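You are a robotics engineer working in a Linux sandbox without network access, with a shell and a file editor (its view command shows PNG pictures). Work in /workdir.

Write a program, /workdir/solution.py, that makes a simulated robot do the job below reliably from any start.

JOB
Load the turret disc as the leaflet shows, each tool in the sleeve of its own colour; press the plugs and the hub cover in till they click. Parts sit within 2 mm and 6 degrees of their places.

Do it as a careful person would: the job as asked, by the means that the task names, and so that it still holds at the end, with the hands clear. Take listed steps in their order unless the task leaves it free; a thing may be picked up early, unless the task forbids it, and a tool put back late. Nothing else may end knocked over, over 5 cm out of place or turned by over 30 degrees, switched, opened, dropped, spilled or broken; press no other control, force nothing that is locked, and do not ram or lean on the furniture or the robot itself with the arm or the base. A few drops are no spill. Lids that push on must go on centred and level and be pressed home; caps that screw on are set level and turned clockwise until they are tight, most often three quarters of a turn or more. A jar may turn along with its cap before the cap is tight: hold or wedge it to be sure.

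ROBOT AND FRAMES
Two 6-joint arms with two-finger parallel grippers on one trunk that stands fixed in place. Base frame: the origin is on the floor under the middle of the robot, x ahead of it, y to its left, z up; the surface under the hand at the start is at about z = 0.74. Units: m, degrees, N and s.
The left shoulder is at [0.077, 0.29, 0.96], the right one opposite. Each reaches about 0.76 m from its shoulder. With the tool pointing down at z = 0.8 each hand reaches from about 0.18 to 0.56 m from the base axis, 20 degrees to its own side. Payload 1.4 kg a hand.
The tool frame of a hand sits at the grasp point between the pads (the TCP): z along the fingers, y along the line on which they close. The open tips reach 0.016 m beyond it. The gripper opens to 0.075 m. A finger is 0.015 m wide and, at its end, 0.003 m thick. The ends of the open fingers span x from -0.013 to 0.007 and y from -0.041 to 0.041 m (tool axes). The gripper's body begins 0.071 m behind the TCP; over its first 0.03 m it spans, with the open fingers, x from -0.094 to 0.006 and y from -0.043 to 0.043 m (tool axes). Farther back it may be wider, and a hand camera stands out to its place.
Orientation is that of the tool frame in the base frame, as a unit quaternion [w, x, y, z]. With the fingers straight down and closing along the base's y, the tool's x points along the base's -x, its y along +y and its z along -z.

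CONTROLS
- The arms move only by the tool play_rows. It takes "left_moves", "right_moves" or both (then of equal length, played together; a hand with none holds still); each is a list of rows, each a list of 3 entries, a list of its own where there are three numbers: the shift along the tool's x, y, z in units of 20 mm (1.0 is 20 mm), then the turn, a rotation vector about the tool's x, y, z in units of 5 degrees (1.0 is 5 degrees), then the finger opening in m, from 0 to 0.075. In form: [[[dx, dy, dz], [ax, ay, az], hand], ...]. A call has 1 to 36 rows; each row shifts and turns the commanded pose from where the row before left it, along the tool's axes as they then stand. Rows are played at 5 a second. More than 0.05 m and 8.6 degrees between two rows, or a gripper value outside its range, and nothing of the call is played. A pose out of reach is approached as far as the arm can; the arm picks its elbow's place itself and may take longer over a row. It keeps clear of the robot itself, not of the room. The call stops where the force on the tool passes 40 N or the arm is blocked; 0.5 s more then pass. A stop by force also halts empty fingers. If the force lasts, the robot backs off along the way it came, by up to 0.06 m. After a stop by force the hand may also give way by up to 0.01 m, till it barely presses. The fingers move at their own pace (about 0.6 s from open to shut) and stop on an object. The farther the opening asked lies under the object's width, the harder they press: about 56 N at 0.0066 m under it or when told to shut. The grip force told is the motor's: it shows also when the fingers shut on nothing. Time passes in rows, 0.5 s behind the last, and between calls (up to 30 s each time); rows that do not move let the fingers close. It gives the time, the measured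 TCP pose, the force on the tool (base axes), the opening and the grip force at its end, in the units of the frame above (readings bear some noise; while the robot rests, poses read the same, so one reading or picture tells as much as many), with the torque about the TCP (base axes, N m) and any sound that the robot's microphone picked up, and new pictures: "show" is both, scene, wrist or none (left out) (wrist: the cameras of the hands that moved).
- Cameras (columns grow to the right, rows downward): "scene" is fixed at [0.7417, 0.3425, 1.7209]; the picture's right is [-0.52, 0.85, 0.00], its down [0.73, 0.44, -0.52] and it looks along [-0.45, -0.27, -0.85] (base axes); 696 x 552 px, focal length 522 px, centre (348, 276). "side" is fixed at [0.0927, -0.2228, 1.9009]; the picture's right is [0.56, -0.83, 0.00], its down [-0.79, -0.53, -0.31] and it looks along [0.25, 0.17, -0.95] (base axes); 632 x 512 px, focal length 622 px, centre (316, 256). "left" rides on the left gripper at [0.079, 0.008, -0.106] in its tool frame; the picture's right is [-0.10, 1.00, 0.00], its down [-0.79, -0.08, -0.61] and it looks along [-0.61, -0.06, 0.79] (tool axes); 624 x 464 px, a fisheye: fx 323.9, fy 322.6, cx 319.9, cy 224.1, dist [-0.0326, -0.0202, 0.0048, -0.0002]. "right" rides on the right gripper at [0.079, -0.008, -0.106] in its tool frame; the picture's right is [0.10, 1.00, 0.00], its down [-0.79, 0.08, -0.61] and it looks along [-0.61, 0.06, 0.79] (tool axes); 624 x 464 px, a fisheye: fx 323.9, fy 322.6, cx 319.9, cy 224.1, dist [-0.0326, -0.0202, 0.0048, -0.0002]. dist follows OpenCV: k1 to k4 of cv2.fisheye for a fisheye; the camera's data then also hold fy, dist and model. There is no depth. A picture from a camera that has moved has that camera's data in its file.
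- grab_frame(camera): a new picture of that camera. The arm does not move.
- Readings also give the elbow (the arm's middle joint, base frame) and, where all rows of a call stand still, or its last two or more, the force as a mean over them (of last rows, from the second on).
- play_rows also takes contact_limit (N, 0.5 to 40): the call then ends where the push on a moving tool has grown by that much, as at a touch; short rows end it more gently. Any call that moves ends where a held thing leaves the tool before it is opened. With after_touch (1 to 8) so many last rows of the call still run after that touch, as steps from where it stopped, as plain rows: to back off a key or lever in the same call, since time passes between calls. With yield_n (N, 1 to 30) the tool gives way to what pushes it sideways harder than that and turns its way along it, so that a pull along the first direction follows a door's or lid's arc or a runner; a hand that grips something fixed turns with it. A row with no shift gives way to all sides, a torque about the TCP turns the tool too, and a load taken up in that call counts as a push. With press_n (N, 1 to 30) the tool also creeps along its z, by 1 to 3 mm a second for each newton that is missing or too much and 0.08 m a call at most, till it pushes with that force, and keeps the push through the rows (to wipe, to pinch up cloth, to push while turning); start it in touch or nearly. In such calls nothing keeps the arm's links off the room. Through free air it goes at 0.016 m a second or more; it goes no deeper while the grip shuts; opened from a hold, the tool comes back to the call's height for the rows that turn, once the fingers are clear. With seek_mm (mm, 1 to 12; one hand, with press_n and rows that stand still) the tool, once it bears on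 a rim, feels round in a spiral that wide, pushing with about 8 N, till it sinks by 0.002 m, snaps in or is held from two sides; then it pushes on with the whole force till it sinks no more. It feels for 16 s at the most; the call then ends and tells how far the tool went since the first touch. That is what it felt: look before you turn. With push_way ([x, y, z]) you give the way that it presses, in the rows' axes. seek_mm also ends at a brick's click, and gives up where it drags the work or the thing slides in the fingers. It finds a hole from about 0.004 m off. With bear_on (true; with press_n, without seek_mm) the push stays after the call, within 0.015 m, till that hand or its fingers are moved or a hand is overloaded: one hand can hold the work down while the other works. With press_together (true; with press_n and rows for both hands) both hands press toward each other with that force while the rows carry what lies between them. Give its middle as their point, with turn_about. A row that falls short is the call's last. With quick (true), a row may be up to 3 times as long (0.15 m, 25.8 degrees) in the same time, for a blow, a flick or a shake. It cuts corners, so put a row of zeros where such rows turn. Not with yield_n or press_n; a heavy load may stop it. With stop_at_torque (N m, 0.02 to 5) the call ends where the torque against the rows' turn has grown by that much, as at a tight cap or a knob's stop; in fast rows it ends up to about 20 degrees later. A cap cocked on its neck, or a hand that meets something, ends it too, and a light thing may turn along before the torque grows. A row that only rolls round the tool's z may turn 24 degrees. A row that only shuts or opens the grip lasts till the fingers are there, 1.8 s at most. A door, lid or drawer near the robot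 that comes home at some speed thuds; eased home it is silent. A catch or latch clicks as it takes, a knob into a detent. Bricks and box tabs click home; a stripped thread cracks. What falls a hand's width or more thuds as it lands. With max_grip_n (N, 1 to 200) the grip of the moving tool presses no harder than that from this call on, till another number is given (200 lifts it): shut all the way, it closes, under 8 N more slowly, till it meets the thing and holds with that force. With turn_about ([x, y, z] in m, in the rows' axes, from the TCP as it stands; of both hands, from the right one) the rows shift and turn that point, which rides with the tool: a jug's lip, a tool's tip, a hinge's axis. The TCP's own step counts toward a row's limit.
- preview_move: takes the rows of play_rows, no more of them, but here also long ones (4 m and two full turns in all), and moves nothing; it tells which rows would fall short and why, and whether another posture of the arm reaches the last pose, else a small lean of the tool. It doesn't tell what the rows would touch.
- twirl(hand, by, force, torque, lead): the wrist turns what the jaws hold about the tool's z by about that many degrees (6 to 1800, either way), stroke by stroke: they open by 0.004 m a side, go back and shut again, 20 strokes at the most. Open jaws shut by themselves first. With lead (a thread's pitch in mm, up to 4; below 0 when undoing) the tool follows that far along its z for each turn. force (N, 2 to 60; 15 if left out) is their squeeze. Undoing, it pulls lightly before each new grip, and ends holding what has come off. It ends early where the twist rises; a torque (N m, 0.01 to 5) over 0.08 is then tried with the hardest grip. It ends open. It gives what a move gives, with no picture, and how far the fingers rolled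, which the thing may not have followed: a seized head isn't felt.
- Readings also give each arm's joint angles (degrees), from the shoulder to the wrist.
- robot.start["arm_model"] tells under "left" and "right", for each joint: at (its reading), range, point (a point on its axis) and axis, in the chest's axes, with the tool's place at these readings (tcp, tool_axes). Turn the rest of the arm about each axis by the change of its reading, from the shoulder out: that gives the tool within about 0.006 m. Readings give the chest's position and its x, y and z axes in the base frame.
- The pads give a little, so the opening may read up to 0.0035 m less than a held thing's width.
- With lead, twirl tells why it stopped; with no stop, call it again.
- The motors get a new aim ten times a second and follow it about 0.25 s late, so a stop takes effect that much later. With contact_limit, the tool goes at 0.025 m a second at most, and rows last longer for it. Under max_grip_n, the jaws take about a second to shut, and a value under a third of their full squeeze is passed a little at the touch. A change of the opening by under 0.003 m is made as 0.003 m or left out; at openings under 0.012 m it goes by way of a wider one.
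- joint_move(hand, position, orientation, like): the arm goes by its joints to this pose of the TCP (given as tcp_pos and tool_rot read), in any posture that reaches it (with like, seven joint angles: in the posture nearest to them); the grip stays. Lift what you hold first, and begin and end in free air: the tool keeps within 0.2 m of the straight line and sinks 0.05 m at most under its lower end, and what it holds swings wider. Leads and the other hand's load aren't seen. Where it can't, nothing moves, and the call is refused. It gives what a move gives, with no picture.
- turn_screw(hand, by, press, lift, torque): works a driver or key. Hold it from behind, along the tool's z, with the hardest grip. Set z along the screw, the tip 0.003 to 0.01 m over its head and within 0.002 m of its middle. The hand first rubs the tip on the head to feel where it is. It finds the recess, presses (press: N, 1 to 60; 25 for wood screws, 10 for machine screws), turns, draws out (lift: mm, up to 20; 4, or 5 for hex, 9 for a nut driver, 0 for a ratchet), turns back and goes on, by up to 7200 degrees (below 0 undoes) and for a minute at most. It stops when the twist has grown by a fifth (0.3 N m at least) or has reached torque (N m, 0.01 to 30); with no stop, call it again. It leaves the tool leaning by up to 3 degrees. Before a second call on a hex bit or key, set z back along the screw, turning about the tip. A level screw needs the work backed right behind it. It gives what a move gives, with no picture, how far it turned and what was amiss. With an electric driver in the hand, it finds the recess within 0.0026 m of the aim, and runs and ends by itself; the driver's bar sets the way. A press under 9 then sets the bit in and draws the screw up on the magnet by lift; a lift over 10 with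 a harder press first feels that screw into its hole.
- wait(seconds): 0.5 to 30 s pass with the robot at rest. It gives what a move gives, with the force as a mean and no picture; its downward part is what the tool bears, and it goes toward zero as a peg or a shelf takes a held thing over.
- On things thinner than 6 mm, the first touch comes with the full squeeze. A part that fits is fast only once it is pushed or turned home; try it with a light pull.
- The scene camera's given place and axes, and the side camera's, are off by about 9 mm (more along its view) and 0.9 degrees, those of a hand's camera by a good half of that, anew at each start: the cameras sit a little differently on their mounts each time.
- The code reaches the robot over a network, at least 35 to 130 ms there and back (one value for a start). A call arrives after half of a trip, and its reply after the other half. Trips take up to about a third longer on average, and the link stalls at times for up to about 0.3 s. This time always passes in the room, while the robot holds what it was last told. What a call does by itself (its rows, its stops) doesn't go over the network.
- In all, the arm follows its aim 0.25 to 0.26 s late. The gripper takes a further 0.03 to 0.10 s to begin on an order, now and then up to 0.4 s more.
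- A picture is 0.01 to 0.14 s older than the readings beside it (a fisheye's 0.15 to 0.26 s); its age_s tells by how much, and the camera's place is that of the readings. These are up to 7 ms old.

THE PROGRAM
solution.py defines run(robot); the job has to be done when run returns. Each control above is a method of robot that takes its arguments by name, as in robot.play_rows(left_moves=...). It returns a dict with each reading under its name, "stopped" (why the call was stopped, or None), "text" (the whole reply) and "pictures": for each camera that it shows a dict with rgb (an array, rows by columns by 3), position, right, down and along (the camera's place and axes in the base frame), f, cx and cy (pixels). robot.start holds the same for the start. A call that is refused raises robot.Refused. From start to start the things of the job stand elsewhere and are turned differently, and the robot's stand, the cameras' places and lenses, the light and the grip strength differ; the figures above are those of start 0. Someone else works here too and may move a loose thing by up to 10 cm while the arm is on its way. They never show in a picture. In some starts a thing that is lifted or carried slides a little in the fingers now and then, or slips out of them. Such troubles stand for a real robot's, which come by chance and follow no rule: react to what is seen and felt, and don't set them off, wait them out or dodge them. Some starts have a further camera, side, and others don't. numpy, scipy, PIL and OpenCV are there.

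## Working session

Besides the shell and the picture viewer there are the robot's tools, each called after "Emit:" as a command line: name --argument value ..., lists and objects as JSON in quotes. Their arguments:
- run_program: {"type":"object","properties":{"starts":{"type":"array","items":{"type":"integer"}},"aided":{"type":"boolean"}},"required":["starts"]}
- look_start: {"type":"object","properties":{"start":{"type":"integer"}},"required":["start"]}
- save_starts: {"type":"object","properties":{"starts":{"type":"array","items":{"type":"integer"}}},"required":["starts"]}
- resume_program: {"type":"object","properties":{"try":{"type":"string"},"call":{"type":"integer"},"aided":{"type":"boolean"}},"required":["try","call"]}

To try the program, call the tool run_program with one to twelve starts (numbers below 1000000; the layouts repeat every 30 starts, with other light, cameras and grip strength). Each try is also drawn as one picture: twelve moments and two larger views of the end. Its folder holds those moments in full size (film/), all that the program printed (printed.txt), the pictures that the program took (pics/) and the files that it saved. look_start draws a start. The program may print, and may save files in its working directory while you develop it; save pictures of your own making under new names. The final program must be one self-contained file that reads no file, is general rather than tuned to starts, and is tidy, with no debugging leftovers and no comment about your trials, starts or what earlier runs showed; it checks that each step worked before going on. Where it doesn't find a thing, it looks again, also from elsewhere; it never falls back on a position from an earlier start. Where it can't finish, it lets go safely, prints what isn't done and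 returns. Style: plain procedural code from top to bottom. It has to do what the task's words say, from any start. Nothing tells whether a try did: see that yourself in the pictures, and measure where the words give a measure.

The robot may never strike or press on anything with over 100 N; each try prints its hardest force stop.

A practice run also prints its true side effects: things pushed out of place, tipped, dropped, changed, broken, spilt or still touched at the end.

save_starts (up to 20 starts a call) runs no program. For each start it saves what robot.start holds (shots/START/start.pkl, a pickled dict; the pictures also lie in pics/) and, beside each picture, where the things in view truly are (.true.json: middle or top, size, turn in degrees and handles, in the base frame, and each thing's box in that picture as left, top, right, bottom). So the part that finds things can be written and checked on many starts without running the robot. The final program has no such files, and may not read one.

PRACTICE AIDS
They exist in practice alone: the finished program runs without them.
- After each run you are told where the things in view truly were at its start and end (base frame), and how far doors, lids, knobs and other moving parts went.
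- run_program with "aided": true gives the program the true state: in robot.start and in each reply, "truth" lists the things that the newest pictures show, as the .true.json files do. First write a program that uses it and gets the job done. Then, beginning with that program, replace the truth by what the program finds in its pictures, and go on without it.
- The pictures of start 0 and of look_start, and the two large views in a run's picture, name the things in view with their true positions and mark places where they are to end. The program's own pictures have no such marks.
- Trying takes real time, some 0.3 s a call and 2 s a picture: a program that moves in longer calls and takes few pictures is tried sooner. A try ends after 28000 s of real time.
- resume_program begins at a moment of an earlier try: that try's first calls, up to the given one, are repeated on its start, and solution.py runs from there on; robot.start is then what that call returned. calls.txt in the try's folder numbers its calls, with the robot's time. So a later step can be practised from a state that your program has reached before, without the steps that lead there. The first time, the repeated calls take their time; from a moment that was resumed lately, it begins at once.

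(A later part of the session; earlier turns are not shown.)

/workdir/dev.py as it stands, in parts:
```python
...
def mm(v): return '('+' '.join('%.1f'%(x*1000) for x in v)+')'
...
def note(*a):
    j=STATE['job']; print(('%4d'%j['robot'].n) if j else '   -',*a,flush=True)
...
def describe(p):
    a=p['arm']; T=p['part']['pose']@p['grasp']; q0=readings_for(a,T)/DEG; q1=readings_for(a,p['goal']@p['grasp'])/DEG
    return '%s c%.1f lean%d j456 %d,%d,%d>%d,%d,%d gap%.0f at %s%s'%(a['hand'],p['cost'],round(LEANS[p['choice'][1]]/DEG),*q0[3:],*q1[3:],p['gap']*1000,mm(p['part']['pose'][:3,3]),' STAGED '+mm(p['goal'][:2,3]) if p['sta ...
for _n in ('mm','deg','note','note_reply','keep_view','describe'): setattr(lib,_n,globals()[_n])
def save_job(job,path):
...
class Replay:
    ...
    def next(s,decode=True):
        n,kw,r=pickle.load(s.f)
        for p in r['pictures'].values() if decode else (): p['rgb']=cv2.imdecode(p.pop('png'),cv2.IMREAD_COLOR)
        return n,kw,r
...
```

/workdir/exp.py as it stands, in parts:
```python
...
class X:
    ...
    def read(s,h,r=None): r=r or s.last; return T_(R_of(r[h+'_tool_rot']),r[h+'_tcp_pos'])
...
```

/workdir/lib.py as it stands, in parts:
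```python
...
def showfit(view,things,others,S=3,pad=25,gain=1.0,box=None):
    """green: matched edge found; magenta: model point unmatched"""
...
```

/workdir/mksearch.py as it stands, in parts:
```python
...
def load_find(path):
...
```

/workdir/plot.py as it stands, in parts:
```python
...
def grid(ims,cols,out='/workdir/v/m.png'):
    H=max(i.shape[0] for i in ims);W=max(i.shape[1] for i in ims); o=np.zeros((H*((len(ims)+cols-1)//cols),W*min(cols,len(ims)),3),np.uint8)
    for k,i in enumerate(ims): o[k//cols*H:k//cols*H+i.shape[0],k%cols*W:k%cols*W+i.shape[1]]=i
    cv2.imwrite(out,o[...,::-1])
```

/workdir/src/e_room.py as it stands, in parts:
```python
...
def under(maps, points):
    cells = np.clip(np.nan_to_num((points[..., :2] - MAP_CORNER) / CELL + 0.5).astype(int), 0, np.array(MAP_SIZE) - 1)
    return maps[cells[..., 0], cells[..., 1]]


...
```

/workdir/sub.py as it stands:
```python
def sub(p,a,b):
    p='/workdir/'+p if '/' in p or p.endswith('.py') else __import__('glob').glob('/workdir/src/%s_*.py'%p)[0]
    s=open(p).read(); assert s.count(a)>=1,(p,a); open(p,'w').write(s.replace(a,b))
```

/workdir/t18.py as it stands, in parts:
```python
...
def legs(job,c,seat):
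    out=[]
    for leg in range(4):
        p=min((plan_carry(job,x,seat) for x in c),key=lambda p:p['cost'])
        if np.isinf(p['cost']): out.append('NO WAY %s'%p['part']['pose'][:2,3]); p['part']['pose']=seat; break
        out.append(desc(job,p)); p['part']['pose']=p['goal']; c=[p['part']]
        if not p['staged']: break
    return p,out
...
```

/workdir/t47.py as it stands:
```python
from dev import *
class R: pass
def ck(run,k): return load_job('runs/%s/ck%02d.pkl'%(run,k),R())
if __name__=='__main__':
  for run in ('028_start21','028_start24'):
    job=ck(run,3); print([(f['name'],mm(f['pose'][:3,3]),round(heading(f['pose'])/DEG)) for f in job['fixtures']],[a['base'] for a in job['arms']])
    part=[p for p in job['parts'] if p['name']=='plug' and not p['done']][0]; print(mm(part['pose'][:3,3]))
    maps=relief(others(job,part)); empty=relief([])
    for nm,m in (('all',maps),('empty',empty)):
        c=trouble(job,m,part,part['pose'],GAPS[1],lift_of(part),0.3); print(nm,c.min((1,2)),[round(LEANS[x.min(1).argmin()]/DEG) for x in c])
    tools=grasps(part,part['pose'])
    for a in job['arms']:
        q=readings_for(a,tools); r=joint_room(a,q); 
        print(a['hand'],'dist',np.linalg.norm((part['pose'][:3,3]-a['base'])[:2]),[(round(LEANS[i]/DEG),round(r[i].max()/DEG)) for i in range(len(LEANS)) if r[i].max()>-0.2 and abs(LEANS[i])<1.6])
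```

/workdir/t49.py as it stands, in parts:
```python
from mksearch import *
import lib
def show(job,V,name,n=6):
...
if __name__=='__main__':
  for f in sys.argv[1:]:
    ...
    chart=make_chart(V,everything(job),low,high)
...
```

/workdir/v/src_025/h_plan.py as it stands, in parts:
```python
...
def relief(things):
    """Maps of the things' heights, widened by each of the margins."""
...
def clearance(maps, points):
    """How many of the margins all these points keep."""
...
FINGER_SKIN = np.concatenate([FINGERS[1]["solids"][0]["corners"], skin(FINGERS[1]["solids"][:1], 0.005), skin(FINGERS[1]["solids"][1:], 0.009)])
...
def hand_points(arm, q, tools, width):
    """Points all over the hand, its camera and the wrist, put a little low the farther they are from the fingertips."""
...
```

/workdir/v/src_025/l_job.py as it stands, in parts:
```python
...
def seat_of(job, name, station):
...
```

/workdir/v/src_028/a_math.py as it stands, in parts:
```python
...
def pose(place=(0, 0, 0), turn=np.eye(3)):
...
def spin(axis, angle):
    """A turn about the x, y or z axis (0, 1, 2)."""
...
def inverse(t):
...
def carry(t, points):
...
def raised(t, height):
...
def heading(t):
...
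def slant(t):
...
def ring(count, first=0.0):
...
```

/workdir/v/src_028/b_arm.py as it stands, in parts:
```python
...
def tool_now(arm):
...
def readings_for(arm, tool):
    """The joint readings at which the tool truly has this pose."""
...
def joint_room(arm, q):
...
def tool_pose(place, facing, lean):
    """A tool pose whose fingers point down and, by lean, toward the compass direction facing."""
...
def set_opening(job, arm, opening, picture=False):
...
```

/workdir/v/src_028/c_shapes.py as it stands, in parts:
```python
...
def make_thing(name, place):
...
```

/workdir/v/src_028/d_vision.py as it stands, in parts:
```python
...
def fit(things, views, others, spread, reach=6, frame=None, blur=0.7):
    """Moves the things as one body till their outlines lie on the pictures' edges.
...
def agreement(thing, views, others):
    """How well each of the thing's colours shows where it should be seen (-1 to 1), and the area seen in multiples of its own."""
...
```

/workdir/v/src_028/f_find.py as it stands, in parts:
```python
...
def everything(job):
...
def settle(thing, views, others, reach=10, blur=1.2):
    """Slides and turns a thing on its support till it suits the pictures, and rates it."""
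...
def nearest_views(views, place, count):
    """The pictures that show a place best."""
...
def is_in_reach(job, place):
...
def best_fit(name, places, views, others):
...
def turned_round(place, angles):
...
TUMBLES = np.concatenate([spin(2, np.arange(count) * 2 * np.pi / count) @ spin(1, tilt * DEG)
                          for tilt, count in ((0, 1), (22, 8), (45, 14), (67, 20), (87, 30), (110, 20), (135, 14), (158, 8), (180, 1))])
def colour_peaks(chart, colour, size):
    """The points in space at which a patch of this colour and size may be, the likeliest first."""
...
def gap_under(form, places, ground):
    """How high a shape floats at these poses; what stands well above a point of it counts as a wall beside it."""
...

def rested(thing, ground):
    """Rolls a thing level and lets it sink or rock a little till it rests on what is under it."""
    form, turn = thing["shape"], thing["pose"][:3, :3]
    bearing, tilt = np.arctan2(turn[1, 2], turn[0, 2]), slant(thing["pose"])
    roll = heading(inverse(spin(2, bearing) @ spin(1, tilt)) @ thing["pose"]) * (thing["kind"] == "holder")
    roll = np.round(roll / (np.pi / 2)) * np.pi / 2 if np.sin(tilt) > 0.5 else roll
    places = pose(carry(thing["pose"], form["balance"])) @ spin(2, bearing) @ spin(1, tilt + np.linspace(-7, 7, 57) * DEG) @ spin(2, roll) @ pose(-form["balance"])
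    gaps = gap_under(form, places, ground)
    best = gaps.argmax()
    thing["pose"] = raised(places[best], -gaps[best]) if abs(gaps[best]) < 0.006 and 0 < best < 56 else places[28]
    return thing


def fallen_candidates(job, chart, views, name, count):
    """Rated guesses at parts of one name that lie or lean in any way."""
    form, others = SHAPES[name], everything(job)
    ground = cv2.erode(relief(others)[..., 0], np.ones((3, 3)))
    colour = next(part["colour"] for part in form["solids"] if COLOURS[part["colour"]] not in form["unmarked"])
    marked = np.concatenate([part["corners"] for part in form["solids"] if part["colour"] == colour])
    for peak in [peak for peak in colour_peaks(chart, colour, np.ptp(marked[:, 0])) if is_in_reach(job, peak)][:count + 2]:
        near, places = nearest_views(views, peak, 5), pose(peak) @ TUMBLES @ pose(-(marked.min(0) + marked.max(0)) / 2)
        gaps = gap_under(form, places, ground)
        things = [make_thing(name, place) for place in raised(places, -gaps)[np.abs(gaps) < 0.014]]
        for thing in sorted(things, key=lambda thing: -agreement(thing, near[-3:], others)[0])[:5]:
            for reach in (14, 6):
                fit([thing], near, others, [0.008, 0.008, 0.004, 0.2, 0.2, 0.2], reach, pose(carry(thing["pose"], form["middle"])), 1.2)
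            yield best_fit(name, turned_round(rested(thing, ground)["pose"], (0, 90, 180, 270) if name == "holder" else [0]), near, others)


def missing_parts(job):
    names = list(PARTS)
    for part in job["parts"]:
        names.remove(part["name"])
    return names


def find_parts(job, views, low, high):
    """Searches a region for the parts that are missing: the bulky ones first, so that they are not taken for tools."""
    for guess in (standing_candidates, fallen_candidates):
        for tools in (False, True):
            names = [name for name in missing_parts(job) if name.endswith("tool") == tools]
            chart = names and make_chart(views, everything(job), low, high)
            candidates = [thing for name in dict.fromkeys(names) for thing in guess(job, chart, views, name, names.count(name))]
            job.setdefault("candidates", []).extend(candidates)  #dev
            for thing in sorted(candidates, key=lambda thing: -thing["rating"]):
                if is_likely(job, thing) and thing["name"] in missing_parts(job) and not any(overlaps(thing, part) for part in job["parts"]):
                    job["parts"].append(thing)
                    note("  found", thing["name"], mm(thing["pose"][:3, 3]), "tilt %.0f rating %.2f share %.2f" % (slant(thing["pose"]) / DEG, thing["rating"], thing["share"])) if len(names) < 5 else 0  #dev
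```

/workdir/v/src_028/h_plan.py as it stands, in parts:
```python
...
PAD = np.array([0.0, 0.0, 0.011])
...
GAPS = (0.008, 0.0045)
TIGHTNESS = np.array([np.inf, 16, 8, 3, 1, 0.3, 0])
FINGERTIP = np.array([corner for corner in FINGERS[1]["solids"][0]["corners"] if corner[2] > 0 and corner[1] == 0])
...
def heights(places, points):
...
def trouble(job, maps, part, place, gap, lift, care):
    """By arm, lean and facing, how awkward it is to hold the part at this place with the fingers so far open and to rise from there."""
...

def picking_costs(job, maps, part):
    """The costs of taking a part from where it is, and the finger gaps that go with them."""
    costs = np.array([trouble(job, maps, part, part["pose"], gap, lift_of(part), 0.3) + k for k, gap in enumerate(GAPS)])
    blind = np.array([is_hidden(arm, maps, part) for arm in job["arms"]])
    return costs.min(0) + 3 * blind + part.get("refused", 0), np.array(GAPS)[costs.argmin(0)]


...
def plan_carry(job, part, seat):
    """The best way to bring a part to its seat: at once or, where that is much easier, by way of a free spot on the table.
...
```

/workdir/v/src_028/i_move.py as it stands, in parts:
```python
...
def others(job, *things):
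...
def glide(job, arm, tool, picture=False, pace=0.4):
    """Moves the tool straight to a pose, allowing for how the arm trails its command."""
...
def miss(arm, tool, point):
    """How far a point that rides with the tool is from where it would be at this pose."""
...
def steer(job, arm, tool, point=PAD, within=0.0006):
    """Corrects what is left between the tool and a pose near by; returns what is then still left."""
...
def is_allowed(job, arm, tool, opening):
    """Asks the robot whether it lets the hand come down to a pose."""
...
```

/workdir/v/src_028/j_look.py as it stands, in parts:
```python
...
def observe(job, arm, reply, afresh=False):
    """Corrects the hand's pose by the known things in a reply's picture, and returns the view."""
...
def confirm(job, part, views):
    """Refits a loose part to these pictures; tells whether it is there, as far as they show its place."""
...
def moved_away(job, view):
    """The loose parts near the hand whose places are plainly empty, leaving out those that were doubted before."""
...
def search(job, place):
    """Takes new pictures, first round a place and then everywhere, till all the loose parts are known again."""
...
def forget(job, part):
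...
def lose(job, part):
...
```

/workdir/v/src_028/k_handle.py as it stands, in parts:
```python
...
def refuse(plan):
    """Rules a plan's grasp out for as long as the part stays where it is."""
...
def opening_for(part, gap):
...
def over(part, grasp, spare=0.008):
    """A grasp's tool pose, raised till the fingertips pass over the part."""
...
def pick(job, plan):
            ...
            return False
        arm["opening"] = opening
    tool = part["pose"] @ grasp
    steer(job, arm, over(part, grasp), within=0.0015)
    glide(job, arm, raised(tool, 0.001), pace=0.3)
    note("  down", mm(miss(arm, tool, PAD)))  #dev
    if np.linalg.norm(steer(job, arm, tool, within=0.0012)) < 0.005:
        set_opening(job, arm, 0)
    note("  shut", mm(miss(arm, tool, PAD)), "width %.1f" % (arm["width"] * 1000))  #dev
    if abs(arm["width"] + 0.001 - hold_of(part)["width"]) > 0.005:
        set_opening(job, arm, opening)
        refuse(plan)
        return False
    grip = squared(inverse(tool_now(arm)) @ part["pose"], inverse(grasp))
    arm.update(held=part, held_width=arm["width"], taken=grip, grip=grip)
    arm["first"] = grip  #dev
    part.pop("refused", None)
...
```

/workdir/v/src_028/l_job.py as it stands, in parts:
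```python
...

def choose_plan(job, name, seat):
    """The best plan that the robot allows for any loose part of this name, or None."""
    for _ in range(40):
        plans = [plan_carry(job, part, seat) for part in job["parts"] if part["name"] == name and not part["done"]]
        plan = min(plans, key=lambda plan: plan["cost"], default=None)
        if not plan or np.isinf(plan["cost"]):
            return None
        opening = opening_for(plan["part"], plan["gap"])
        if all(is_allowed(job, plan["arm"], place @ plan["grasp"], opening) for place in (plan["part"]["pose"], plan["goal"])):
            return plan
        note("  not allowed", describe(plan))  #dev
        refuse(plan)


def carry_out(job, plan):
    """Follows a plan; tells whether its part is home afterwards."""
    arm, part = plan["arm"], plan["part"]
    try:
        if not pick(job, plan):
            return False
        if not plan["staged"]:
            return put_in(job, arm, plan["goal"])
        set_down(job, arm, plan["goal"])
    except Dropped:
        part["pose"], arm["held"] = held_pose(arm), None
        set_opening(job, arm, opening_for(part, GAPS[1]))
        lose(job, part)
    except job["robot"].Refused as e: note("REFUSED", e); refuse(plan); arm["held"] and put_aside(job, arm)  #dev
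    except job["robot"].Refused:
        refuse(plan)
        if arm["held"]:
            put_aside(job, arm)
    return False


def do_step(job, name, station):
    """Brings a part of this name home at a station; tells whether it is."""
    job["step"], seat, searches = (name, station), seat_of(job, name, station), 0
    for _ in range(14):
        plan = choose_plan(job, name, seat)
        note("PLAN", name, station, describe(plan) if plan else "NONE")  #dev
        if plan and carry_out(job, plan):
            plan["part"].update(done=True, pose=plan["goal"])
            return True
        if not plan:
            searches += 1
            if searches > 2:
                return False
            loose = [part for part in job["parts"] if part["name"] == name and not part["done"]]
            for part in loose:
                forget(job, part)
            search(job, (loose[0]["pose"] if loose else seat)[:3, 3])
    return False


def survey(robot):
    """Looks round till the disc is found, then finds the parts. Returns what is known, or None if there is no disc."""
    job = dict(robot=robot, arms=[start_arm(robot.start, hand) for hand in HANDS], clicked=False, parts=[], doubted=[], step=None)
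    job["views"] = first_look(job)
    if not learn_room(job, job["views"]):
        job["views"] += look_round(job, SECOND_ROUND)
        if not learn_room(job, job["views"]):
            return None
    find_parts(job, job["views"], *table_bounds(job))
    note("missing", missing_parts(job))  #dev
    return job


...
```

```bash
cd /workdir && export OMP_NUM_THREADS=1 OPENBLAS_NUM_THREADS=1 && cat >> src/h_plan.py <<'E'


# ---------------------------------------------------------------- shoving a part out of a place where it cannot be grasped

SHOVE = 0.035
ATTITUDES = (tool_pose((0, 0, 0), np.arange(-60, 61, 15)[:, None, None] * DEG, np.arange(2, 64, 6)[:, None] * DEG)
             @ spin(2, np.arange(-90, 91, 30) * DEG) @ pose([0, 0, -0.0155])).reshape(-1, 4, 4)


def shove_ways(job, maps, part):
    """The directions in which a part is free to slide, each with the cost of the best place that it leads to, cheapest first."""
    ground, ways = cv2.erode(maps[..., 0], np.ones((3, 3))), []
    for way in ring(24):
        places = pose(np.arange(13)[:, None] * 0.01 * way) @ part["pose"]
        points = carry(places, part["shape"]["points"])
        caught = (under(ground, points) > points[..., 2] + 0.003).sum(1)
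        free = np.r_[(caught > caught[0]) | ~is_over(job["fixtures"][0], points + 0.04 * way).all(1), True].argmax()
        costs = [min(50, trouble(job, maps, part, place, GAPS[0], 0.012, 0.3).min()) + 2 * k
                 + 90 * min(np.linalg.norm((place[:3, 3] - arm["base"])[:2]) for arm in job["arms"]) for k, place in enumerate(places[3:free:3])]
        ways += [(min(costs), way)] if costs else []
    return sorted(ways, key=lambda way: way[0])


def plan_shove(job, part):
    """The best way to push a part a little toward a better place with the shut fingertips."""
    maps, own = relief(others(job, part)), relief([part])
    middle, foot = carry(part["pose"], part["shape"]["balance"]), heights(part["pose"], part["shape"]["corners"]).min()
    ways, backs, best = shove_ways(job, maps, part), np.arange(0.009, 0.07, 0.003), dict(cost=np.inf)
    for arm in job["arms"]:
        tools = pose(middle) @ spin(2, np.arctan2(*(middle - arm["base"])[1::-1])) @ ATTITUDES
        tools = raised(tools, foot + np.clip(middle[2] - foot - 0.006, 0.003, 0.01) - heights(tools, FINGERTIP).min(-1))
        tools = tools[joint_room(arm, readings_for(arm, tools)) > 0]
        points = hand_points(arm, readings_for(arm, tools), tools, 0.0)
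        for worth, way in ways if len(tools) else ():
            if worth < best["cost"]:
                clear = np.array([clearance(own, points[:, :2 * len(FINGER_SKIN)] - back * way) > 3 for back in backs])
                shifts = (np.linspace(0, SHOVE, 4)[:, None] - backs[clear.argmax(0)])[..., None] * way
                q = readings_for(arm, raised(pose(shifts) @ tools, np.array([0, 0.015])[:, None, None]))
                room, level = joint_room(arm, q).min((0, 1)), clearance(maps, points + shifts[:, :, None]).min(0)
                costs = worth + TIGHTNESS[level] + 150 * backs[clear.argmax(0)] + 4 * np.exp(-np.abs(room) / (8 * DEG))
                costs = np.where(clear.any(0) & (room > 3 * DEG), costs, np.inf)
                start = pose(shifts[0, costs.argmin()]) @ tools[costs.argmin()]
                best = min(best, dict(cost=costs.min(), part=part, arm=arm, grasp=inverse(part["pose"]) @ start, way=way), key=lambda plan: plan["cost"])
    return best
E
python - <<'E'
from sub import sub
sub('i','''def others(job, *things):
    return [thing for thing in everything(job) if not any(thing is each for each in things)]


''','')
sub('f','''def is_over(thing''','''def others(job, *things):
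    return [thing for thing in everything(job) if not any(thing is each for each in things)]


def is_over(thing''')
E
grep -n "others" src/f_find.py src/h_plan.py src/d_vision.py | head -40
```

```text
src/f_find.py:12:def others(job, *things):
src/f_find.py:34:def settle(thing, views, others, reach=10, blur=1.2):
src/f_find.py:37:    result = fit([thing], views, others, [0.01, 0.01, 1e-4, 1e-4, 1e-4, turn], reach, pose(carry(thing["pose"], thing["shape"]["middle"])), blur)
src/f_find.py:38:    colours, area = agreement(thing, views, others)
src/f_find.py:78:def best_fit(name, places, views, others):
src/f_find.py:79:    return max((settle(make_thing(name, place), views, others) for place in places), key=lambda thing: thing["rating"])
src/f_find.py:96:        near, others = nearest_views(views, carry(place, SHAPES[name]["middle"]), 6), everything(job)
src/f_find.py:97:        if agreement(make_thing(name, place), near, others)[0] > -0.25:
src/f_find.py:99:                place = best_fit(name, turned_round(place, angles), near, others)["pose"]
src/f_find.py:100:            yield best_fit(name, turned_round(place, (0, 90, 180, 270) if name == "holder" else [0]), near, others)
src/f_find.py:138:    form, others = SHAPES[name], everything(job)
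src/f_find.py:139:    ground = cv2.erode(relief(others)[..., 0], np.ones((3, 3)))
src/f_find.py:146:        for thing in sorted(things, key=lambda thing: -agreement(thing, near[-3:], others)[0])[:5]:
src/f_find.py:148:                fit([thing], near, others, [0.008, 0.008, 0.004, 0.2, 0.2, 0.2], reach, pose(carry(thing["pose"], form["middle"])), 1.2)
src/f_find.py:149:            yield best_fit(name, turned_round(rested(thing, ground)["pose"], (0, 90, 180, 270) if name == "holder" else [0]), near, others)
src/h_plan.py:151:    maps, own = relief(others(job, part)), relief([part])
src/d_vision.py:92:def fit(things, views, others, spread, reach=6, frame=None, blur=0.7):
src/d_vision.py:99:        found = [find_edges(view, things, [t for t in others + view["hand"] if not any(t is u for u in things)], width) for view in views]
src/d_vision.py:123:def agreement(thing, views, others):
src/d_vision.py:134:        behind_far, behind, _ = trace(eye, rays[owner == 0], [t for t in others + view["hand"] if t is not thing])
src/d_vision.py:145:def make_chart(views, others, low, high, cell=0.004):
src/d_vision.py:151:        far, behind, _ = trace(view["camera"][:3, 3], rays.reshape(-1, 3) @ view["camera"][:3, :3].T, others + view["hand"])
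```

```bash
cd /workdir && export OMP_NUM_THREADS=1 OPENBLAS_NUM_THREADS=1 && sed -i 's/\bothers\b/scene/g' src/d_vision.py src/f_find.py && sed -i 's/^def scene(job/def others(job/' src/f_find.py && python - <<'E'
from sub import sub
s=open('src/f_find.py').read()
a=s.index('def fallen_candidates'); b=s.index('def missing_parts')
s=s[:a]+'''def marking(name):
    """The colour by which a part is searched for, and the corners of what has that colour."""
    form = SHAPES[name]
    colour = next(part["colour"] for part in form["solids"] if COLOURS[part["colour"]] not in form["unmarked"])
    return colour, np.concatenate([part["corners"] for part in form["solids"] if part["colour"] == colour])


def tumbled_fit(job, views, name, peak):
    """The best guess at a part that lies or leans in any way with its colour near a point, or None."""
    form, scene, near, marked = SHAPES[name], everything(job), nearest_views(views, peak, 5), marking(name)[1]
    ground = cv2.erode(relief(scene)[..., 0], np.ones((3, 3)))
    places = pose(peak) @ TUMBLES @ pose(-(marked.min(0) + marked.max(0)) / 2)
    gaps = gap_under(form, places, ground)
    guesses, tried = [make_thing(name, place) for place in raised(places, -gaps)[np.abs(gaps) < 0.014]], []
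    for thing in sorted(guesses, key=lambda thing: -agreement(thing, near[-3:], scene)[0]):
        if len(tried) < 12 and all(thing["pose"][:3, 2] @ each["axis"] < np.cos(20 * DEG) for each in tried):
            axis = thing["pose"][:3, 2]
            for reach in (18, 6):
                fit([thing], near, scene, [0.008, 0.008, 0.004, 0.2, 0.2, 0.2], reach, pose(carry(thing["pose"], form["middle"])), 1.2)
            tried.append(dict(settle(rested(thing, ground), near, scene), axis=axis))
    best = sorted(tried, key=lambda thing: thing["rating"])[-3:]
    turns = (0, 90, 180, 270) if name == "holder" else [0]
    return best_fit(name, [place for thing in best for place in turned_round(thing["pose"], turns)], near, scene) if best else None


def fallen_candidates(job, chart, views, name, count):
    """Rated guesses at parts of one name, in any stance."""
    colour, marked = marking(name)
    peaks = [peak for peak in colour_peaks(chart, colour, np.ptp(marked[:, 0])) if is_in_reach(job, peak)]
    return filter(None, [tumbled_fit(job, views, name, peak) for peak in peaks[:count + 2]])


def second_opinion(job, views, thing):
    """A part that seems to stand but fits poorly may in truth lie or lean."""
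    if thing["rating"] > 1.1 or slant(thing["pose"]) > 0.01:
        return thing
    other = tumbled_fit(job, views, thing["name"], carry(thing["pose"], marking(thing["name"])[1].mean(0)))
    return other if other and other["rating"] > thing["rating"] + 0.15 else thing


'''+s[b:]
s=s.replace('''                    job["parts"].append(thing)
''','''                    job["parts"].append(second_opinion(job, views, thing))
                    thing = job["parts"][-1]; job["candidates"].append(thing)  #dev
''')
open('src/f_find.py','w').write(s)
E
cat > t52.py <<'E'
from t49 import *
for f in sys.argv[1:] or sorted(glob.glob('ds/find_*.pkl')):
    f=f if f.endswith('pkl') else 'ds/find_%s.pkl'%f
    job,V,low,high=load_find(f); names=missing_parts(job); t=time.time(); n=len(job['parts'])
    with contextlib.redirect_stdout(io.StringIO()): find_parts(job,V,low,high)
    D=lambda c:'%s %s t%.0f h%.0f r%.2f s%.2f'%(c['name'],mm(carry(c['pose'],c['shape']['middle'])),slant(c['pose'])/DEG,(np.arctan2(c['pose'][1,2],c['pose'][0,2]) if slant(c['pose'])>0.1 else heading(c['pose']))/DEG,c['rating'],c['share'])
    print(f[8:-4],len(V),'%.0fs'%(time.time()-t),[D(c) for c in job['parts'][n:]],'MISSING '+str(missing_parts(job)) if missing_parts(job) else '','| was',[D(c) for c in job['after'][n:]],flush=True)
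E
python t52.py 028_start22_316 028_start22_337 028_start22_343 028_start22_364 028_start22_373 028_start22_163 028_start25_142 028_start24_33 028_start20_33 & python t52.py 028_start26_372 028_start26_382 028_start26_388 028_start26_394 028_start26_124 028_start26_216 028_start19_290 028_start19_383 028_start19_499; wait
```

```text
028_start26_372 5 1s ['white sleeve (575.5 -61.8 745.6) t44 h-133 r1.29 s0.77']  | was ['white sleeve (559.7 -78.5 758.0) t0 h0 r0.87 s0.63']
028_start22_316 5 3s [] MISSING ['white sleeve'] | was []
028_start26_382 5 4s ['white sleeve (580.4 -63.0 756.2) t93 h-153 r1.35 s0.72']  | was ['white sleeve (557.9 -68.6 755.5) t92 h-2 r1.26 s0.66']
028_start26_388 5 5s ['white sleeve (580.0 -63.1 755.8) t90 h-151 r1.34 s0.73']  | was ['white sleeve (560.7 -67.1 754.6) t82 h-10 r1.19 s0.59']
028_start22_337 20 9s ['white sleeve (346.4 -45.2 754.6) t82 h61 r1.48 s0.73']  | was []
028_start26_394 5 5s ['white sleeve (556.8 -68.8 757.3) t97 h-4 r1.21 s0.65']  | was ['white sleeve (557.2 -69.2 756.2) t93 h-1 r1.23 s0.66']
028_start22_343 5 5s [] MISSING ['white sleeve'] | was []
028_start26_124 5 3s ['holder (355.5 532.2 757.9) t73 h41 r1.41 s0.71']  | was ['holder (351.3 529.4 762.0) t90 h41 r1.39 s0.75']
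028_start26_216 5 3s ['holder (553.8 270.3 807.5) t17 h19 r1.04 s0.68']  | was ['holder (551.5 268.9 811.0) t18 h36 r1.05 s0.67']
028_start22_364 20 9s [] MISSING ['white sleeve'] | was ['white sleeve (177.2 -313.9 758.5) t93 h0 r0.70 s0.60']
028_start19_290 5 5s ['holder (315.1 62.8 762.3) t90 h-66 r1.25 s0.71']  | was ['holder (315.2 62.6 762.0) t90 h-66 r1.20 s0.71']
028_start19_383 5 1s ['holder (252.0 -251.7 775.1) t0 h178 r1.23 s0.76']  | was ['holder (252.0 -251.7 775.1) t0 h178 r1.23 s0.76']
028_start19_499 5 0s ['orange sleeve (429.4 -119.6 826.1) t0 h89 r1.67 s0.79']  | was ['orange sleeve (429.4 -119.6 826.1) t0 h89 r1.67 s0.80']
028_start22_373 4 2s [] MISSING ['white sleeve'] | was []
028_start22_163 5 1s ['holder (363.0 294.0 775.0) t0 h88 r1.41 s0.81']  | was ['holder (363.0 294.0 775.0) t0 h88 r1.41 s0.81']
028_start25_142 5 4s ['holder (364.1 143.1 761.9) t90 h-36 r1.26 s0.67']  | was ['holder (364.1 143.1 761.9) t90 h-36 r1.27 s0.67']
028_start24_33 5 0s ['white sleeve (400.6 -202.0 758.1) t0 h-0 r1.55 s0.81']  | was ['white sleeve (400.6 -202.0 758.1) t0 h-0 r1.55 s0.81']
028_start20_33 5 0s ['white sleeve (300.1 -226.8 758.1) t0 h-0 r1.44 s0.77']  | was ['white sleeve (300.1 -226.9 758.1) t0 h-0 r1.44 s0.78']
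```

```bash
cd /workdir && export OMP_NUM_THREADS=1 OPENBLAS_NUM_THREADS=1 && cat > t53.py <<'E'
from t49 import *
job,V,low,high=load_find('ds/find_028_start22_316.pkl'); name='white sleeve'; form=SHAPES[name]; scene=everything(job)
T=make_thing(name,pose([0.3464,-0.0452,0.7546])@spin(2,61*DEG)@spin(1,82*DEG)@pose(-form['middle']))
peak=np.array([346.9,-42.6,762.0])/1000; near=nearest_views(V,peak,5)
print('true',agreement(T,near[-3:],scene),settle(dict(T),near,scene)['rating'])
marked=marking(name)[1]; ground=cv2.erode(relief(scene)[..., 0], np.ones((3, 3)))
for anchor in ((marked.min(0) + marked.max(0)) / 2,form['middle']):
    places = pose(peak) @ TUMBLES @ pose(-anchor); gaps = gap_under(form, places, ground)
    G=[make_thing(name, place) for place in raised(places, -gaps)[np.abs(gaps) < 0.014]]
    sc=[(agreement(g,near[-3:],scene)[0],slant(g['pose'])/DEG,np.arctan2(g['pose'][1,2],g['pose'][0,2])/DEG) for g in G]
    print(len(G),['%.2f t%.0f h%.0f'%s for s in sorted(sc)[::-1][:14]]); print('  ',['%.2f t%.0f h%.0f'%s for s in sc if 80<s[1]<90 and abs(s[2]-61)<20])
grid([cv2.resize(showfit(v,[T],scene,S=4,pad=20),(300,300)) for v in near],5)
E
python t53.py
```

```text
true (np.float64(0.7858649163454522), np.float64(4.998419778920754)) 1.459861284426911
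115 ['0.59 t87 h168', '0.59 t110 h180', '0.58 t110 h162', '0.58 t87 h156', '0.58 t87 h-36', '0.58 t87 h-12', '0.57 t110 h144', '0.57 t87 h180', '0.57 t87 h-24', '0.57 t87 h-48', '0.57 t87 h0', '0.57 t110 h126', '0.56 t110 h-36', '0.56 t87 h144']
   ['0.37 t87 h48', '0.36 t87 h60', '0.37 t87 h72']
116 ['0.52 t67 h54', '0.51 t67 h72', '0.48 t87 h60', '0.43 t87 h72', '0.43 t87 h-132', '0.42 t87 h-120', '0.41 t22 h-135', '0.41 t87 h-108', '0.41 t87 h-96', '0.41 t87 h-144', '0.40 t22 h180', '0.40 t87 h48', '0.40 t22 h-90', '0.39 t45 h180']
   ['0.40 t87 h48', '0.48 t87 h60', '0.43 t87 h72']
```

View /workdir/v/m.png

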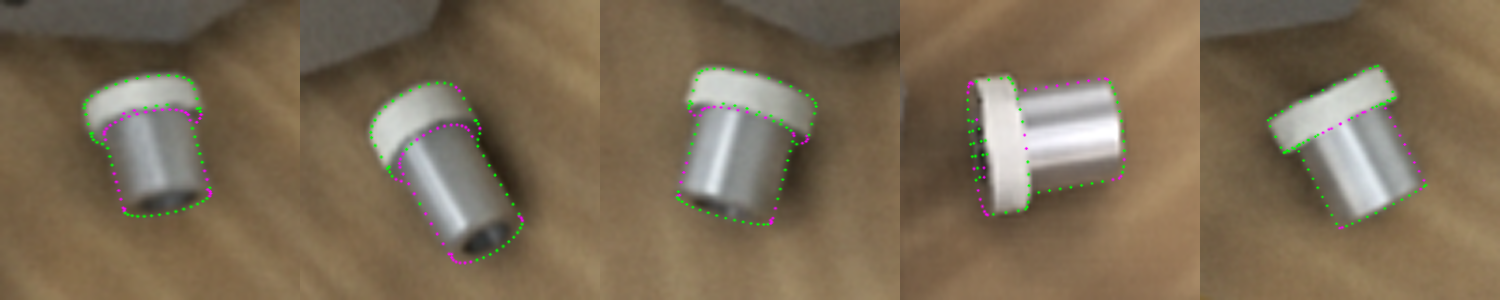

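```bash
cd /workdir && export OMP_NUM_THREADS=1 OPENBLAS_NUM_THREADS=1 && awk -v a=124 -v b=160 '$1+0>=a&&$1+0<=b' runs/028_start26/out.txt | cut -c1-160 | grep -v 'travel'| head -30; python - <<'E'
from dev import *
for nm in ('holder','white sleeve','white tool','orange tool','green tool','red tool','blue tool','plug','cover'):
    f=SHAPES[nm]; t=np.arange(0,181)*DEG; P=spin(1,t); h=heights(P,f['balance'][None])[:,0]-heights(P,f['corners']).min(1)
    print(nm,mm(f['balance']),[(i,round(h[i]*1000,1)) for i in range(181) if h[i]<=h[max(i-1,0)] and h[i]<=h[min(i+1,180)]])
E
```

```text
 124   observe (-1.1 0.2 -0.9) [-0.1 -0.2 -0.0] 0.74 160
 124   found holder (324.7 506.6 762.0) tilt 90 rating 1.39 share 0.75
 124   missing []
 126 PLAN holder 4 left c4.2 lean32 j456 -87,19,34>-54,15,25 gap8 at (357.5 196.4 740.4)
 127   observe (-2.6 0.3 -1.5) [0.1 -0.4 -0.0] 0.68 878
 127   confirm holder (0.1 -0.1 -0.0) 0.54 0.68 seen 0.91
 128   observe (-0.4 -0.2 0.6) [-0.0 -0.1 0.0] 0.64 701
 128   confirm holder (0.3 -0.1 -0.1) 0.59 0.67 seen 0.90
 132   down (1.7 -0.3 2.8)
 134   shut (0.7 0.1 -0.7) width 44.0
 137   observe (-0.2 -0.8 -1.3) [0.3 -0.2 0.1] 0.81 343
 137   grip (-0.7 -0.3 1.6) [0.3 -0.5 0.0] 0.75 
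 139   observe (-0.7 0.6 -1.1) [-0.1 0.1 -0.2] 0.75 431
 139   grip (-0.1 -0.3 0.7) [0.4 0.1 0.1] 0.67 
 143   dip (1.2 1.5 4.9) (2.6 -1.6 -0.9)
 144   push (-5.3 -0.6 -38.2)
 145   slide (1.8 -1.0 0.2)
 148   observe (0.8 0.6 1.2) [-0.1 -0.2 0.2] 0.77 413
 148   seated? (0.7 0.1 -0.1) [0.2 0.0 0.8] 0.74 0.49
 148 STEP 5 holder 3 sim 317 real 375 cpu 48
 150 PLAN holder 3 left c5.9 lean8 j456 -59,7,57>-60,0,0 gap8 at (328.8 350.0 740.1) STAGED (320.0 150.0)
 152   observe (-2.7 -0.6 -0.9) [0.1 -0.0 -0.0] 0.71 374
 152   confirm holder (-0.1 0.0 -0.0) 0.45 0.73 seen 0.85
 153   observe (-0.1 -0.3 0.3) [-0.0 -0.0 0.1] 0.70 306
 153   confirm holder (0.0 0.0 -0.0) 0.51 0.73 seen 0.84
 155   down (0.2 1.5 0.2)
 157   shut (-0.1 -0.7 -0.8) width 43.9
 160   observe (-2.1 0.6 -2.1) [-0.0 -0.3 0.0] 0.70 483
 160   grip (-0.6 -0.3 -0.1) [-0.0 -0.7 -0.2] 0.86 
holder (0.0 0.0 47.7) [(0, np.float64(47.7)), (90, np.float64(21.9)), (180, np.float64(22.4))]
white sleeve (0.0 0.0 20.1) [(0, np.float64(20.1)), (82, np.float64(15.0)), (180, np.float64(15.9))]
white tool (0.0 0.0 46.4) [(0, np.float64(46.4)), (85, np.float64(12.1)), (180, np.float64(38.6))]
orange tool (0.0 0.0 42.3) [(0, np.float64(42.3)), (87, np.float64(12.7)), (180, np.float64(33.7))]
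green tool (0.0 0.0 49.8) [(0, np.float64(49.8)), (90, np.float64(7.2)), (180, np.float64(49.2))]
red tool (0.0 0.0 41.4) [(0, np.float64(41.4)), (90, np.float64(5.2)), (180, np.float64(44.1))]
blue tool (0.0 0.0 51.5) [(0, np.float64(51.5)), (90, np.float64(6.2)), (180, np.float64(56.0))]
plug (0.0 0.0 13.9) [(0, np.float64(13.9)), (47, np.float64(16.8)), (90, np.float64(21.0)), (134, np.float64(16.0)), (180, np.float64(13.1))]
cover (0.0 0.0 12.4) [(0, np.float64(12.4)), (90, np.float64(27.1)), (180, np.float64(9.6))]
```

```bash
cd /workdir && export OMP_NUM_THREADS=1 OPENBLAS_NUM_THREADS=1 && python - <<'E'
s=open('src/f_find.py').read()
a=s.index('def rested'); b=s.index('def marking')
s=s[:a]+'''def rested(thing, ground):
    """Two poses for a fitted thing: rolled level as it leans, and rocked on till it rests on what is under it."""
    form, turn = thing["shape"], thing["pose"][:3, :3]
    bearing, tilt = np.arctan2(turn[1, 2], turn[0, 2]), slant(thing["pose"])
    roll = heading(inverse(spin(2, bearing) @ spin(1, tilt)) @ thing["pose"]) * (thing["kind"] == "holder")
    roll = np.round(roll / (np.pi / 2)) * np.pi / 2 if np.sin(tilt) > 0.5 else roll
    rocks = np.linspace(-50, 50, 201) * DEG
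    places = pose(carry(thing["pose"], form["balance"])) @ spin(2, bearing) @ spin(1, tilt + rocks) @ spin(2, roll) @ pose(-form["balance"])
    gaps = gap_under(form, places, ground)
    rest = np.where(gaps == maximum_filter(gaps, 21), np.abs(rocks), 9).argmin()
    return places[100], raised(places[rest], -gaps[rest])


'''+s[b:]
a=s.index('def tumbled_fit'); b=s.index('def fallen_candidates')
s=s[:a]+'''def tumbled_guesses(name, anchor, peak, views, scene, ground):
    """Different stances that suit the pictures, each with a certain point of the part near the peak."""
    places, chosen = pose(peak) @ TUMBLES @ pose(-anchor), []
    gaps = gap_under(SHAPES[name], places, ground)
    for place in sorted(raised(places, -gaps)[np.abs(gaps) < 0.014], key=lambda place: -agreement(make_thing(name, place), views, scene)[0]):
        if all(place[:3, 2] @ other[:3, 2] < np.cos(20 * DEG) for other in chosen):
            chosen.append(place)
    return [make_thing(name, place) for place in chosen[:9]]


def tumbled_fit(job, views, name, peak):
    """The best guess at a part that lies or leans in any way with its colour near a point, or None."""
    form, scene, near, marked = SHAPES[name], everything(job), nearest_views(views, peak, 5), marking(name)[1]
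    ground, trials = cv2.erode(relief(scene)[..., 0], np.ones((3, 3))), []
    for anchor in ((marked.min(0) + marked.max(0)) / 2, form["middle"]):
        for thing in tumbled_guesses(name, anchor, peak, near[-3:], scene, ground):
            for reach in (18, 6):
                fit([thing], near, scene, [0.008, 0.008, 0.004, 0.2, 0.2, 0.2], reach, pose(carry(thing["pose"], form["middle"])), 1.2)
            trials += [(settle(make_thing(name, place), near, scene), doubt) for place, doubt in zip(rested(thing, ground), (0.1, 0))]
    finals = [(best_fit(name, turned_round(thing["pose"], (0, 90, 180, 270) if name == "holder" else [0]), near, scene), doubt)
              for thing, doubt in sorted(trials, key=lambda trial: trial[1] - trial[0]["rating"])[:3]]
    return max(finals, key=lambda trial: trial[0]["rating"] - trial[1])[0] if finals else None


'''+s[b:]
open('src/f_find.py','w').write(s)
E
python t52.py 028_start22_316 028_start22_337 028_start22_343 028_start22_364 028_start22_373 028_start22_163 028_start25_142 028_start24_33 028_start20_33 & python t52.py 028_start26_372 028_start26_382 028_start26_388 028_start26_394 028_start26_124 028_start26_216 028_start19_290 028_start19_383 028_start19_499; wait
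```

```text
028_start26_372 5 3s ['white sleeve (579.7 -63.9 754.6) t82 h-154 r1.40 s0.80']  | was ['white sleeve (559.7 -78.5 758.0) t0 h0 r0.87 s0.63']
028_start22_316 5 4s ['white sleeve (346.3 -45.1 754.6) t82 h60 r1.46 s0.70']  | was []
028_start26_382 5 7s ['white sleeve (579.8 -64.4 754.6) t82 h-156 r1.45 s0.78']  | was ['white sleeve (557.9 -68.6 755.5) t92 h-2 r1.26 s0.66']
028_start22_337 20 15s ['white sleeve (346.3 -45.2 754.6) t83 h61 r1.48 s0.73']  | was []
028_start26_388 5 9s ['white sleeve (579.7 -64.5 754.6) t82 h-156 r1.40 s0.79']  | was ['white sleeve (560.7 -67.1 754.6) t82 h-10 r1.19 s0.59']
028_start26_394 5 10s ['white sleeve (579.6 -64.5 754.6) t82 h-156 r1.38 s0.78']  | was ['white sleeve (557.2 -69.2 756.2) t93 h-1 r1.23 s0.66']
028_start22_343 5 10s ['white sleeve (346.3 -45.3 754.6) t82 h61 r1.50 s0.74']  | was []
028_start26_124 5 5s ['holder (351.2 529.4 762.0) t90 h41 r1.39 s0.75']  | was ['holder (351.3 529.4 762.0) t90 h41 r1.39 s0.75']
028_start26_216 5 5s ['holder (554.6 267.5 808.0) t18 h44 r1.21 s0.77']  | was ['holder (551.5 268.9 811.0) t18 h36 r1.05 s0.67']
028_start22_364 20 13s ['white sleeve (346.2 -45.2 754.6) t82 h60 r1.49 s0.74']  | was ['white sleeve (177.2 -313.9 758.5) t93 h0 r0.70 s0.60']
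028_start22_373 4 4s [] MISSING ['white sleeve'] | was []
028_start22_163 5 1s ['holder (363.0 294.0 775.0) t0 h88 r1.41 s0.81']  | was ['holder (363.0 294.0 775.0) t0 h88 r1.41 s0.81']
028_start19_290 5 10s ['holder (315.1 62.8 762.3) t90 h-66 r1.25 s0.71']  | was ['holder (315.2 62.6 762.0) t90 h-66 r1.20 s0.71']
028_start19_383 5 1s ['holder (252.0 -251.7 775.1) t0 h178 r1.23 s0.76']  | was ['holder (252.0 -251.7 775.1) t0 h178 r1.23 s0.76']
028_start19_499 5 0s ['orange sleeve (429.4 -119.6 826.1) t0 h89 r1.67 s0.79']  | was ['orange sleeve (429.4 -119.6 826.1) t0 h89 r1.67 s0.80']
028_start25_142 5 7s ['holder (364.1 143.1 761.9) t90 h-36 r1.26 s0.67']  | was ['holder (364.1 143.1 761.9) t90 h-36 r1.27 s0.67']
028_start24_33 5 0s ['white sleeve (400.6 -202.0 758.1) t0 h-0 r1.55 s0.81']  | was ['white sleeve (400.6 -202.0 758.1) t0 h-0 r1.55 s0.81']
028_start20_33 5 0s ['white sleeve (300.1 -226.8 758.1) t0 h-0 r1.44 s0.77']  | was ['white sleeve (300.1 -226.9 758.1) t0 h-0 r1.44 s0.78']
```

```bash
cd /workdir && export OMP_NUM_THREADS=1 OPENBLAS_NUM_THREADS=1 && python - <<'E'
from sub import sub
s=open('src/h_plan.py').read()
a=s.index('def plan_shove')
s=s[:a]+'''def plan_shoves(job, part):
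    """Ways to push a part a little toward a better place with the shut fingertips, cheapest first."""
    maps, own = relief(others(job, part)), relief([part])
    middle, foot = carry(part["pose"], part["shape"]["balance"]), heights(part["pose"], part["shape"]["corners"]).min()
    backs, plans = np.arange(0.009, 0.07, 0.003), []
    for worth, way in shove_ways(job, maps, part):
        for arm in job["arms"] if all(worth < plan["cost"] for plan in plans) else ():
            tools = pose(middle) @ spin(2, np.arctan2(*(middle - arm["base"])[1::-1])) @ ATTITUDES
            tools = raised(tools, foot + np.clip(middle[2] - foot - 0.006, 0.003, 0.01) - heights(tools, FINGERTIP).min(-1))
            tools = tools[joint_room(arm, readings_for(arm, tools)) > 0]
            points = hand_points(arm, readings_for(arm, tools), tools, 0.0)
            clear = np.array([clearance(own, points[:, :2 * len(FINGER_SKIN)] - back * way) > 3 for back in backs])
            shifts = (np.linspace(0, SHOVE, 4)[:, None] - backs[clear.argmax(0)])[..., None] * way
            room = joint_room(arm, readings_for(arm, raised(pose(shifts) @ tools, np.array([0, 0.015])[:, None, None]))).min((0, 1))
            costs = worth + TIGHTNESS[clearance(maps, points + shifts[:, :, None]).min(0)] + 150 * backs[clear.argmax(0)]
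            costs = np.where(clear.any(0) & (room > 3 * DEG), costs + 4 * np.exp(-np.abs(room) / (8 * DEG)), np.inf)
            plans += [dict(cost=costs[k], part=part, arm=arm, grasp=inverse(part["pose"]) @ pose(shifts[0, k]) @ tools[k], way=way)
                      for k in np.argsort(costs)[:2] if np.isfinite(costs[k])]
    return sorted(plans, key=lambda plan: plan["cost"])
'''
open('src/h_plan.py','w').write(s)
s=open('src/k_handle.py').read()
a=s.index('def pick'); b=s.index('    note("  shut"')
s=s[:a]+'''def come_over(job, plan, opening):
    """Brings the hand over a plan's part; tells whether that and its neighbours are still there, and else searches for them."""
    arm, part = plan["arm"], plan["part"]
    arm["opening"] = max(arm["opening"], opening)
    for move in (travel, glide):
        view = observe(job, arm, move(job, arm, over(part, plan["grasp"]), True))
        gone = moved_away(job, view) if confirm(job, part, [view]) else [part]
        if gone:
            lose(job, gone[0])
            return False
        arm["opening"] = opening
    return True


def come_down(job, plan):
    """Lowers the hand to a plan's pose at its part; tells whether it got there."""
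    arm, tool = plan["arm"], plan["part"]["pose"] @ plan["grasp"]
    steer(job, arm, over(plan["part"], plan["grasp"]), within=0.0015)
    glide(job, arm, raised(tool, 0.001), pace=0.3)
    note("  down", mm(miss(arm, tool, PAD)))  #dev
    return np.linalg.norm(steer(job, arm, tool, within=0.0012)) < 0.005


def shove(job, plan):
    """Pushes a part a little way along, and finds it again."""
    arm, part = plan["arm"], plan["part"]
    if come_over(job, plan, 0.0):
        start = part["pose"] @ plan["grasp"]
        for length in (SHOVE, SHOVE - 0.006) if come_down(job, plan) else ():
            glide(job, arm, pose(length * plan["way"]) @ start, pace=0.12)
            note("  shoved", mm(tool_now(arm)[:3, 3] - start[:3, 3]))  #dev
        lose(job, part)


def pick(job, plan):
    """Takes the planned part and lifts it free; tells whether that worked."""
    arm, part, grasp, opening = plan["arm"], plan["part"], plan["grasp"], opening_for(plan["part"], plan["gap"])
    if not come_over(job, plan, opening):
        return False
    if come_down(job, plan):
        set_opening(job, arm, 0)
    tool = part["pose"] @ grasp  #dev
'''+s[b:]
open('src/k_handle.py','w').write(s)
s=open('src/l_job.py').read()
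a=s.index('def choose_plan'); b=s.index('def carry_out')
s=s[:a]+'''def loose(job, name):
    return [part for part in job["parts"] if part["name"] == name and not part["done"]]


def choose_plan(job, name, seat):
    """The best plan that the robot allows for any loose part of this name, or None."""
    for _ in range(40):
        plan = min((plan_carry(job, part, seat) for part in loose(job, name)), key=lambda plan: plan["cost"], default=None)
        if not plan or np.isinf(plan["cost"]):
            return None
        opening = opening_for(plan["part"], plan["gap"])
        if all(is_allowed(job, plan["arm"], place @ plan["grasp"], opening) for place in (plan["part"]["pose"], plan["goal"])):
            return plan
        note("  not allowed", describe(plan))  #dev
        refuse(plan)


def choose_shove(job, name):
    """The best shove that the robot allows for any loose part of this name, or None."""
    for plan in [plan for part in loose(job, name) for plan in plan_shoves(job, part)]:
        start = plan["part"]["pose"] @ plan["grasp"]
        if all(is_allowed(job, plan["arm"], pose(length * plan["way"]) @ start, 0.0) for length in (0, SHOVE)):
            return plan


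'''+s[b:]
a=s.index('def do_step'); b=s.index('def survey')
s=s[:a]+'''def do_step(job, name, station):
    """Brings a part of this name home at a station; tells whether it is."""
    job["step"], seat, searches = (name, station), seat_of(job, name, station), 0
    for _ in range(20):
        plan = choose_plan(job, name, seat)
        note("PLAN", name, station, describe(plan) if plan else "NONE")  #dev
        if plan:
            if carry_out(job, plan):
                plan["part"].update(done=True, pose=plan["goal"])
                return True
            continue
        plan = choose_shove(job, name)
        note("SHOVE", describe_shove(plan) if plan else "NONE")  #dev
        if plan:
            shove(job, plan)
        elif searches < 2:
            searches, doubtful = searches + 1, loose(job, name)
            for part in doubtful:
                forget(job, part)
            search(job, (doubtful[0]["pose"] if doubtful else seat)[:3, 3])
        else:
            break
    return False


'''+s[b:]
open('src/l_job.py','w').write(s)
sub('dev.py','''for _n in ('mm',''','''def describe_shove(p):
    a=p['arm']; T=p['part']['pose']@p['grasp']; q=readings_for(a,T)/DEG
    return '%s c%.1f way%d lean%d j3-6 %d,%d,%d,%d tip%s at %s'%(a['hand'],p['cost'],round(np.arctan2(p['way'][1],p['way'][0])/DEG),np.arccos(-T[2,2])/DEG,*q[2:],mm(carry(T,[0,0,0.0155])-carry(p['part']['pose'],p['part']['shape']['balance'])),mm(carry(p['part']['pose'],p['part']['shape']['balance'])))
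for _n in ('describe_shove','mm',''')
E
cat > t54.py <<'E'
from t47 import *
from t18 import legs
from mksearch import load_find
def simulate(job,part,seat,say=print):
    for k in range(8):
        p=plan_carry(job,part,seat)
        if np.isfinite(p['cost']): p,out=legs(job,[part],seat); say('   '+' | '.join(out)); return np.isfinite(p['cost']) and not p['staged'],k
        t=time.time(); S=plan_shoves(job,part)
        if not S: say('   no shove'); return False,k
        say('   SHOVE '+describe_shove(S[0])+' %d plans %.0fs'%(len(S),time.time()-t)); part['pose']=pose(S[0]['way']*0.025)@part['pose']
    return False,k
if __name__=='__main__':
    job=ck('028_start21',3); simulate(job,loose(job,'plug')[0],seat_of(job,'plug',7))
    job,V,low,high=load_find('ds/find_028_start26_382.pkl'); find_parts(job,V,low,high); simulate(job,job['parts'][-1],seat_of(job,'white sleeve',4))
E
python t54.py
```

```text
   SHOVE left c83.8 way-90 lean31 j3-6 -39,-63,-5,51 tip(-0.0 36.0 -4.1) at (620.1 -8.6 753.9) 3 plans 7s
   no shove
 109   found white sleeve (596.1 -57.1 752.1) tilt 82 rating 1.45 share 0.78
   SHOVE right c79.0 way15 lean37 j3-6 -17,-65,29,11 tip(-29.0 -7.8 -2.4) at (577.9 -65.2 754.9) 4 plans 5s
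   r c46.2 l-58 w27>24 j56 14,-8>0,-4 g | l c11.9 l50 w-32>49 j56 29,-63>-3,-2 g
```

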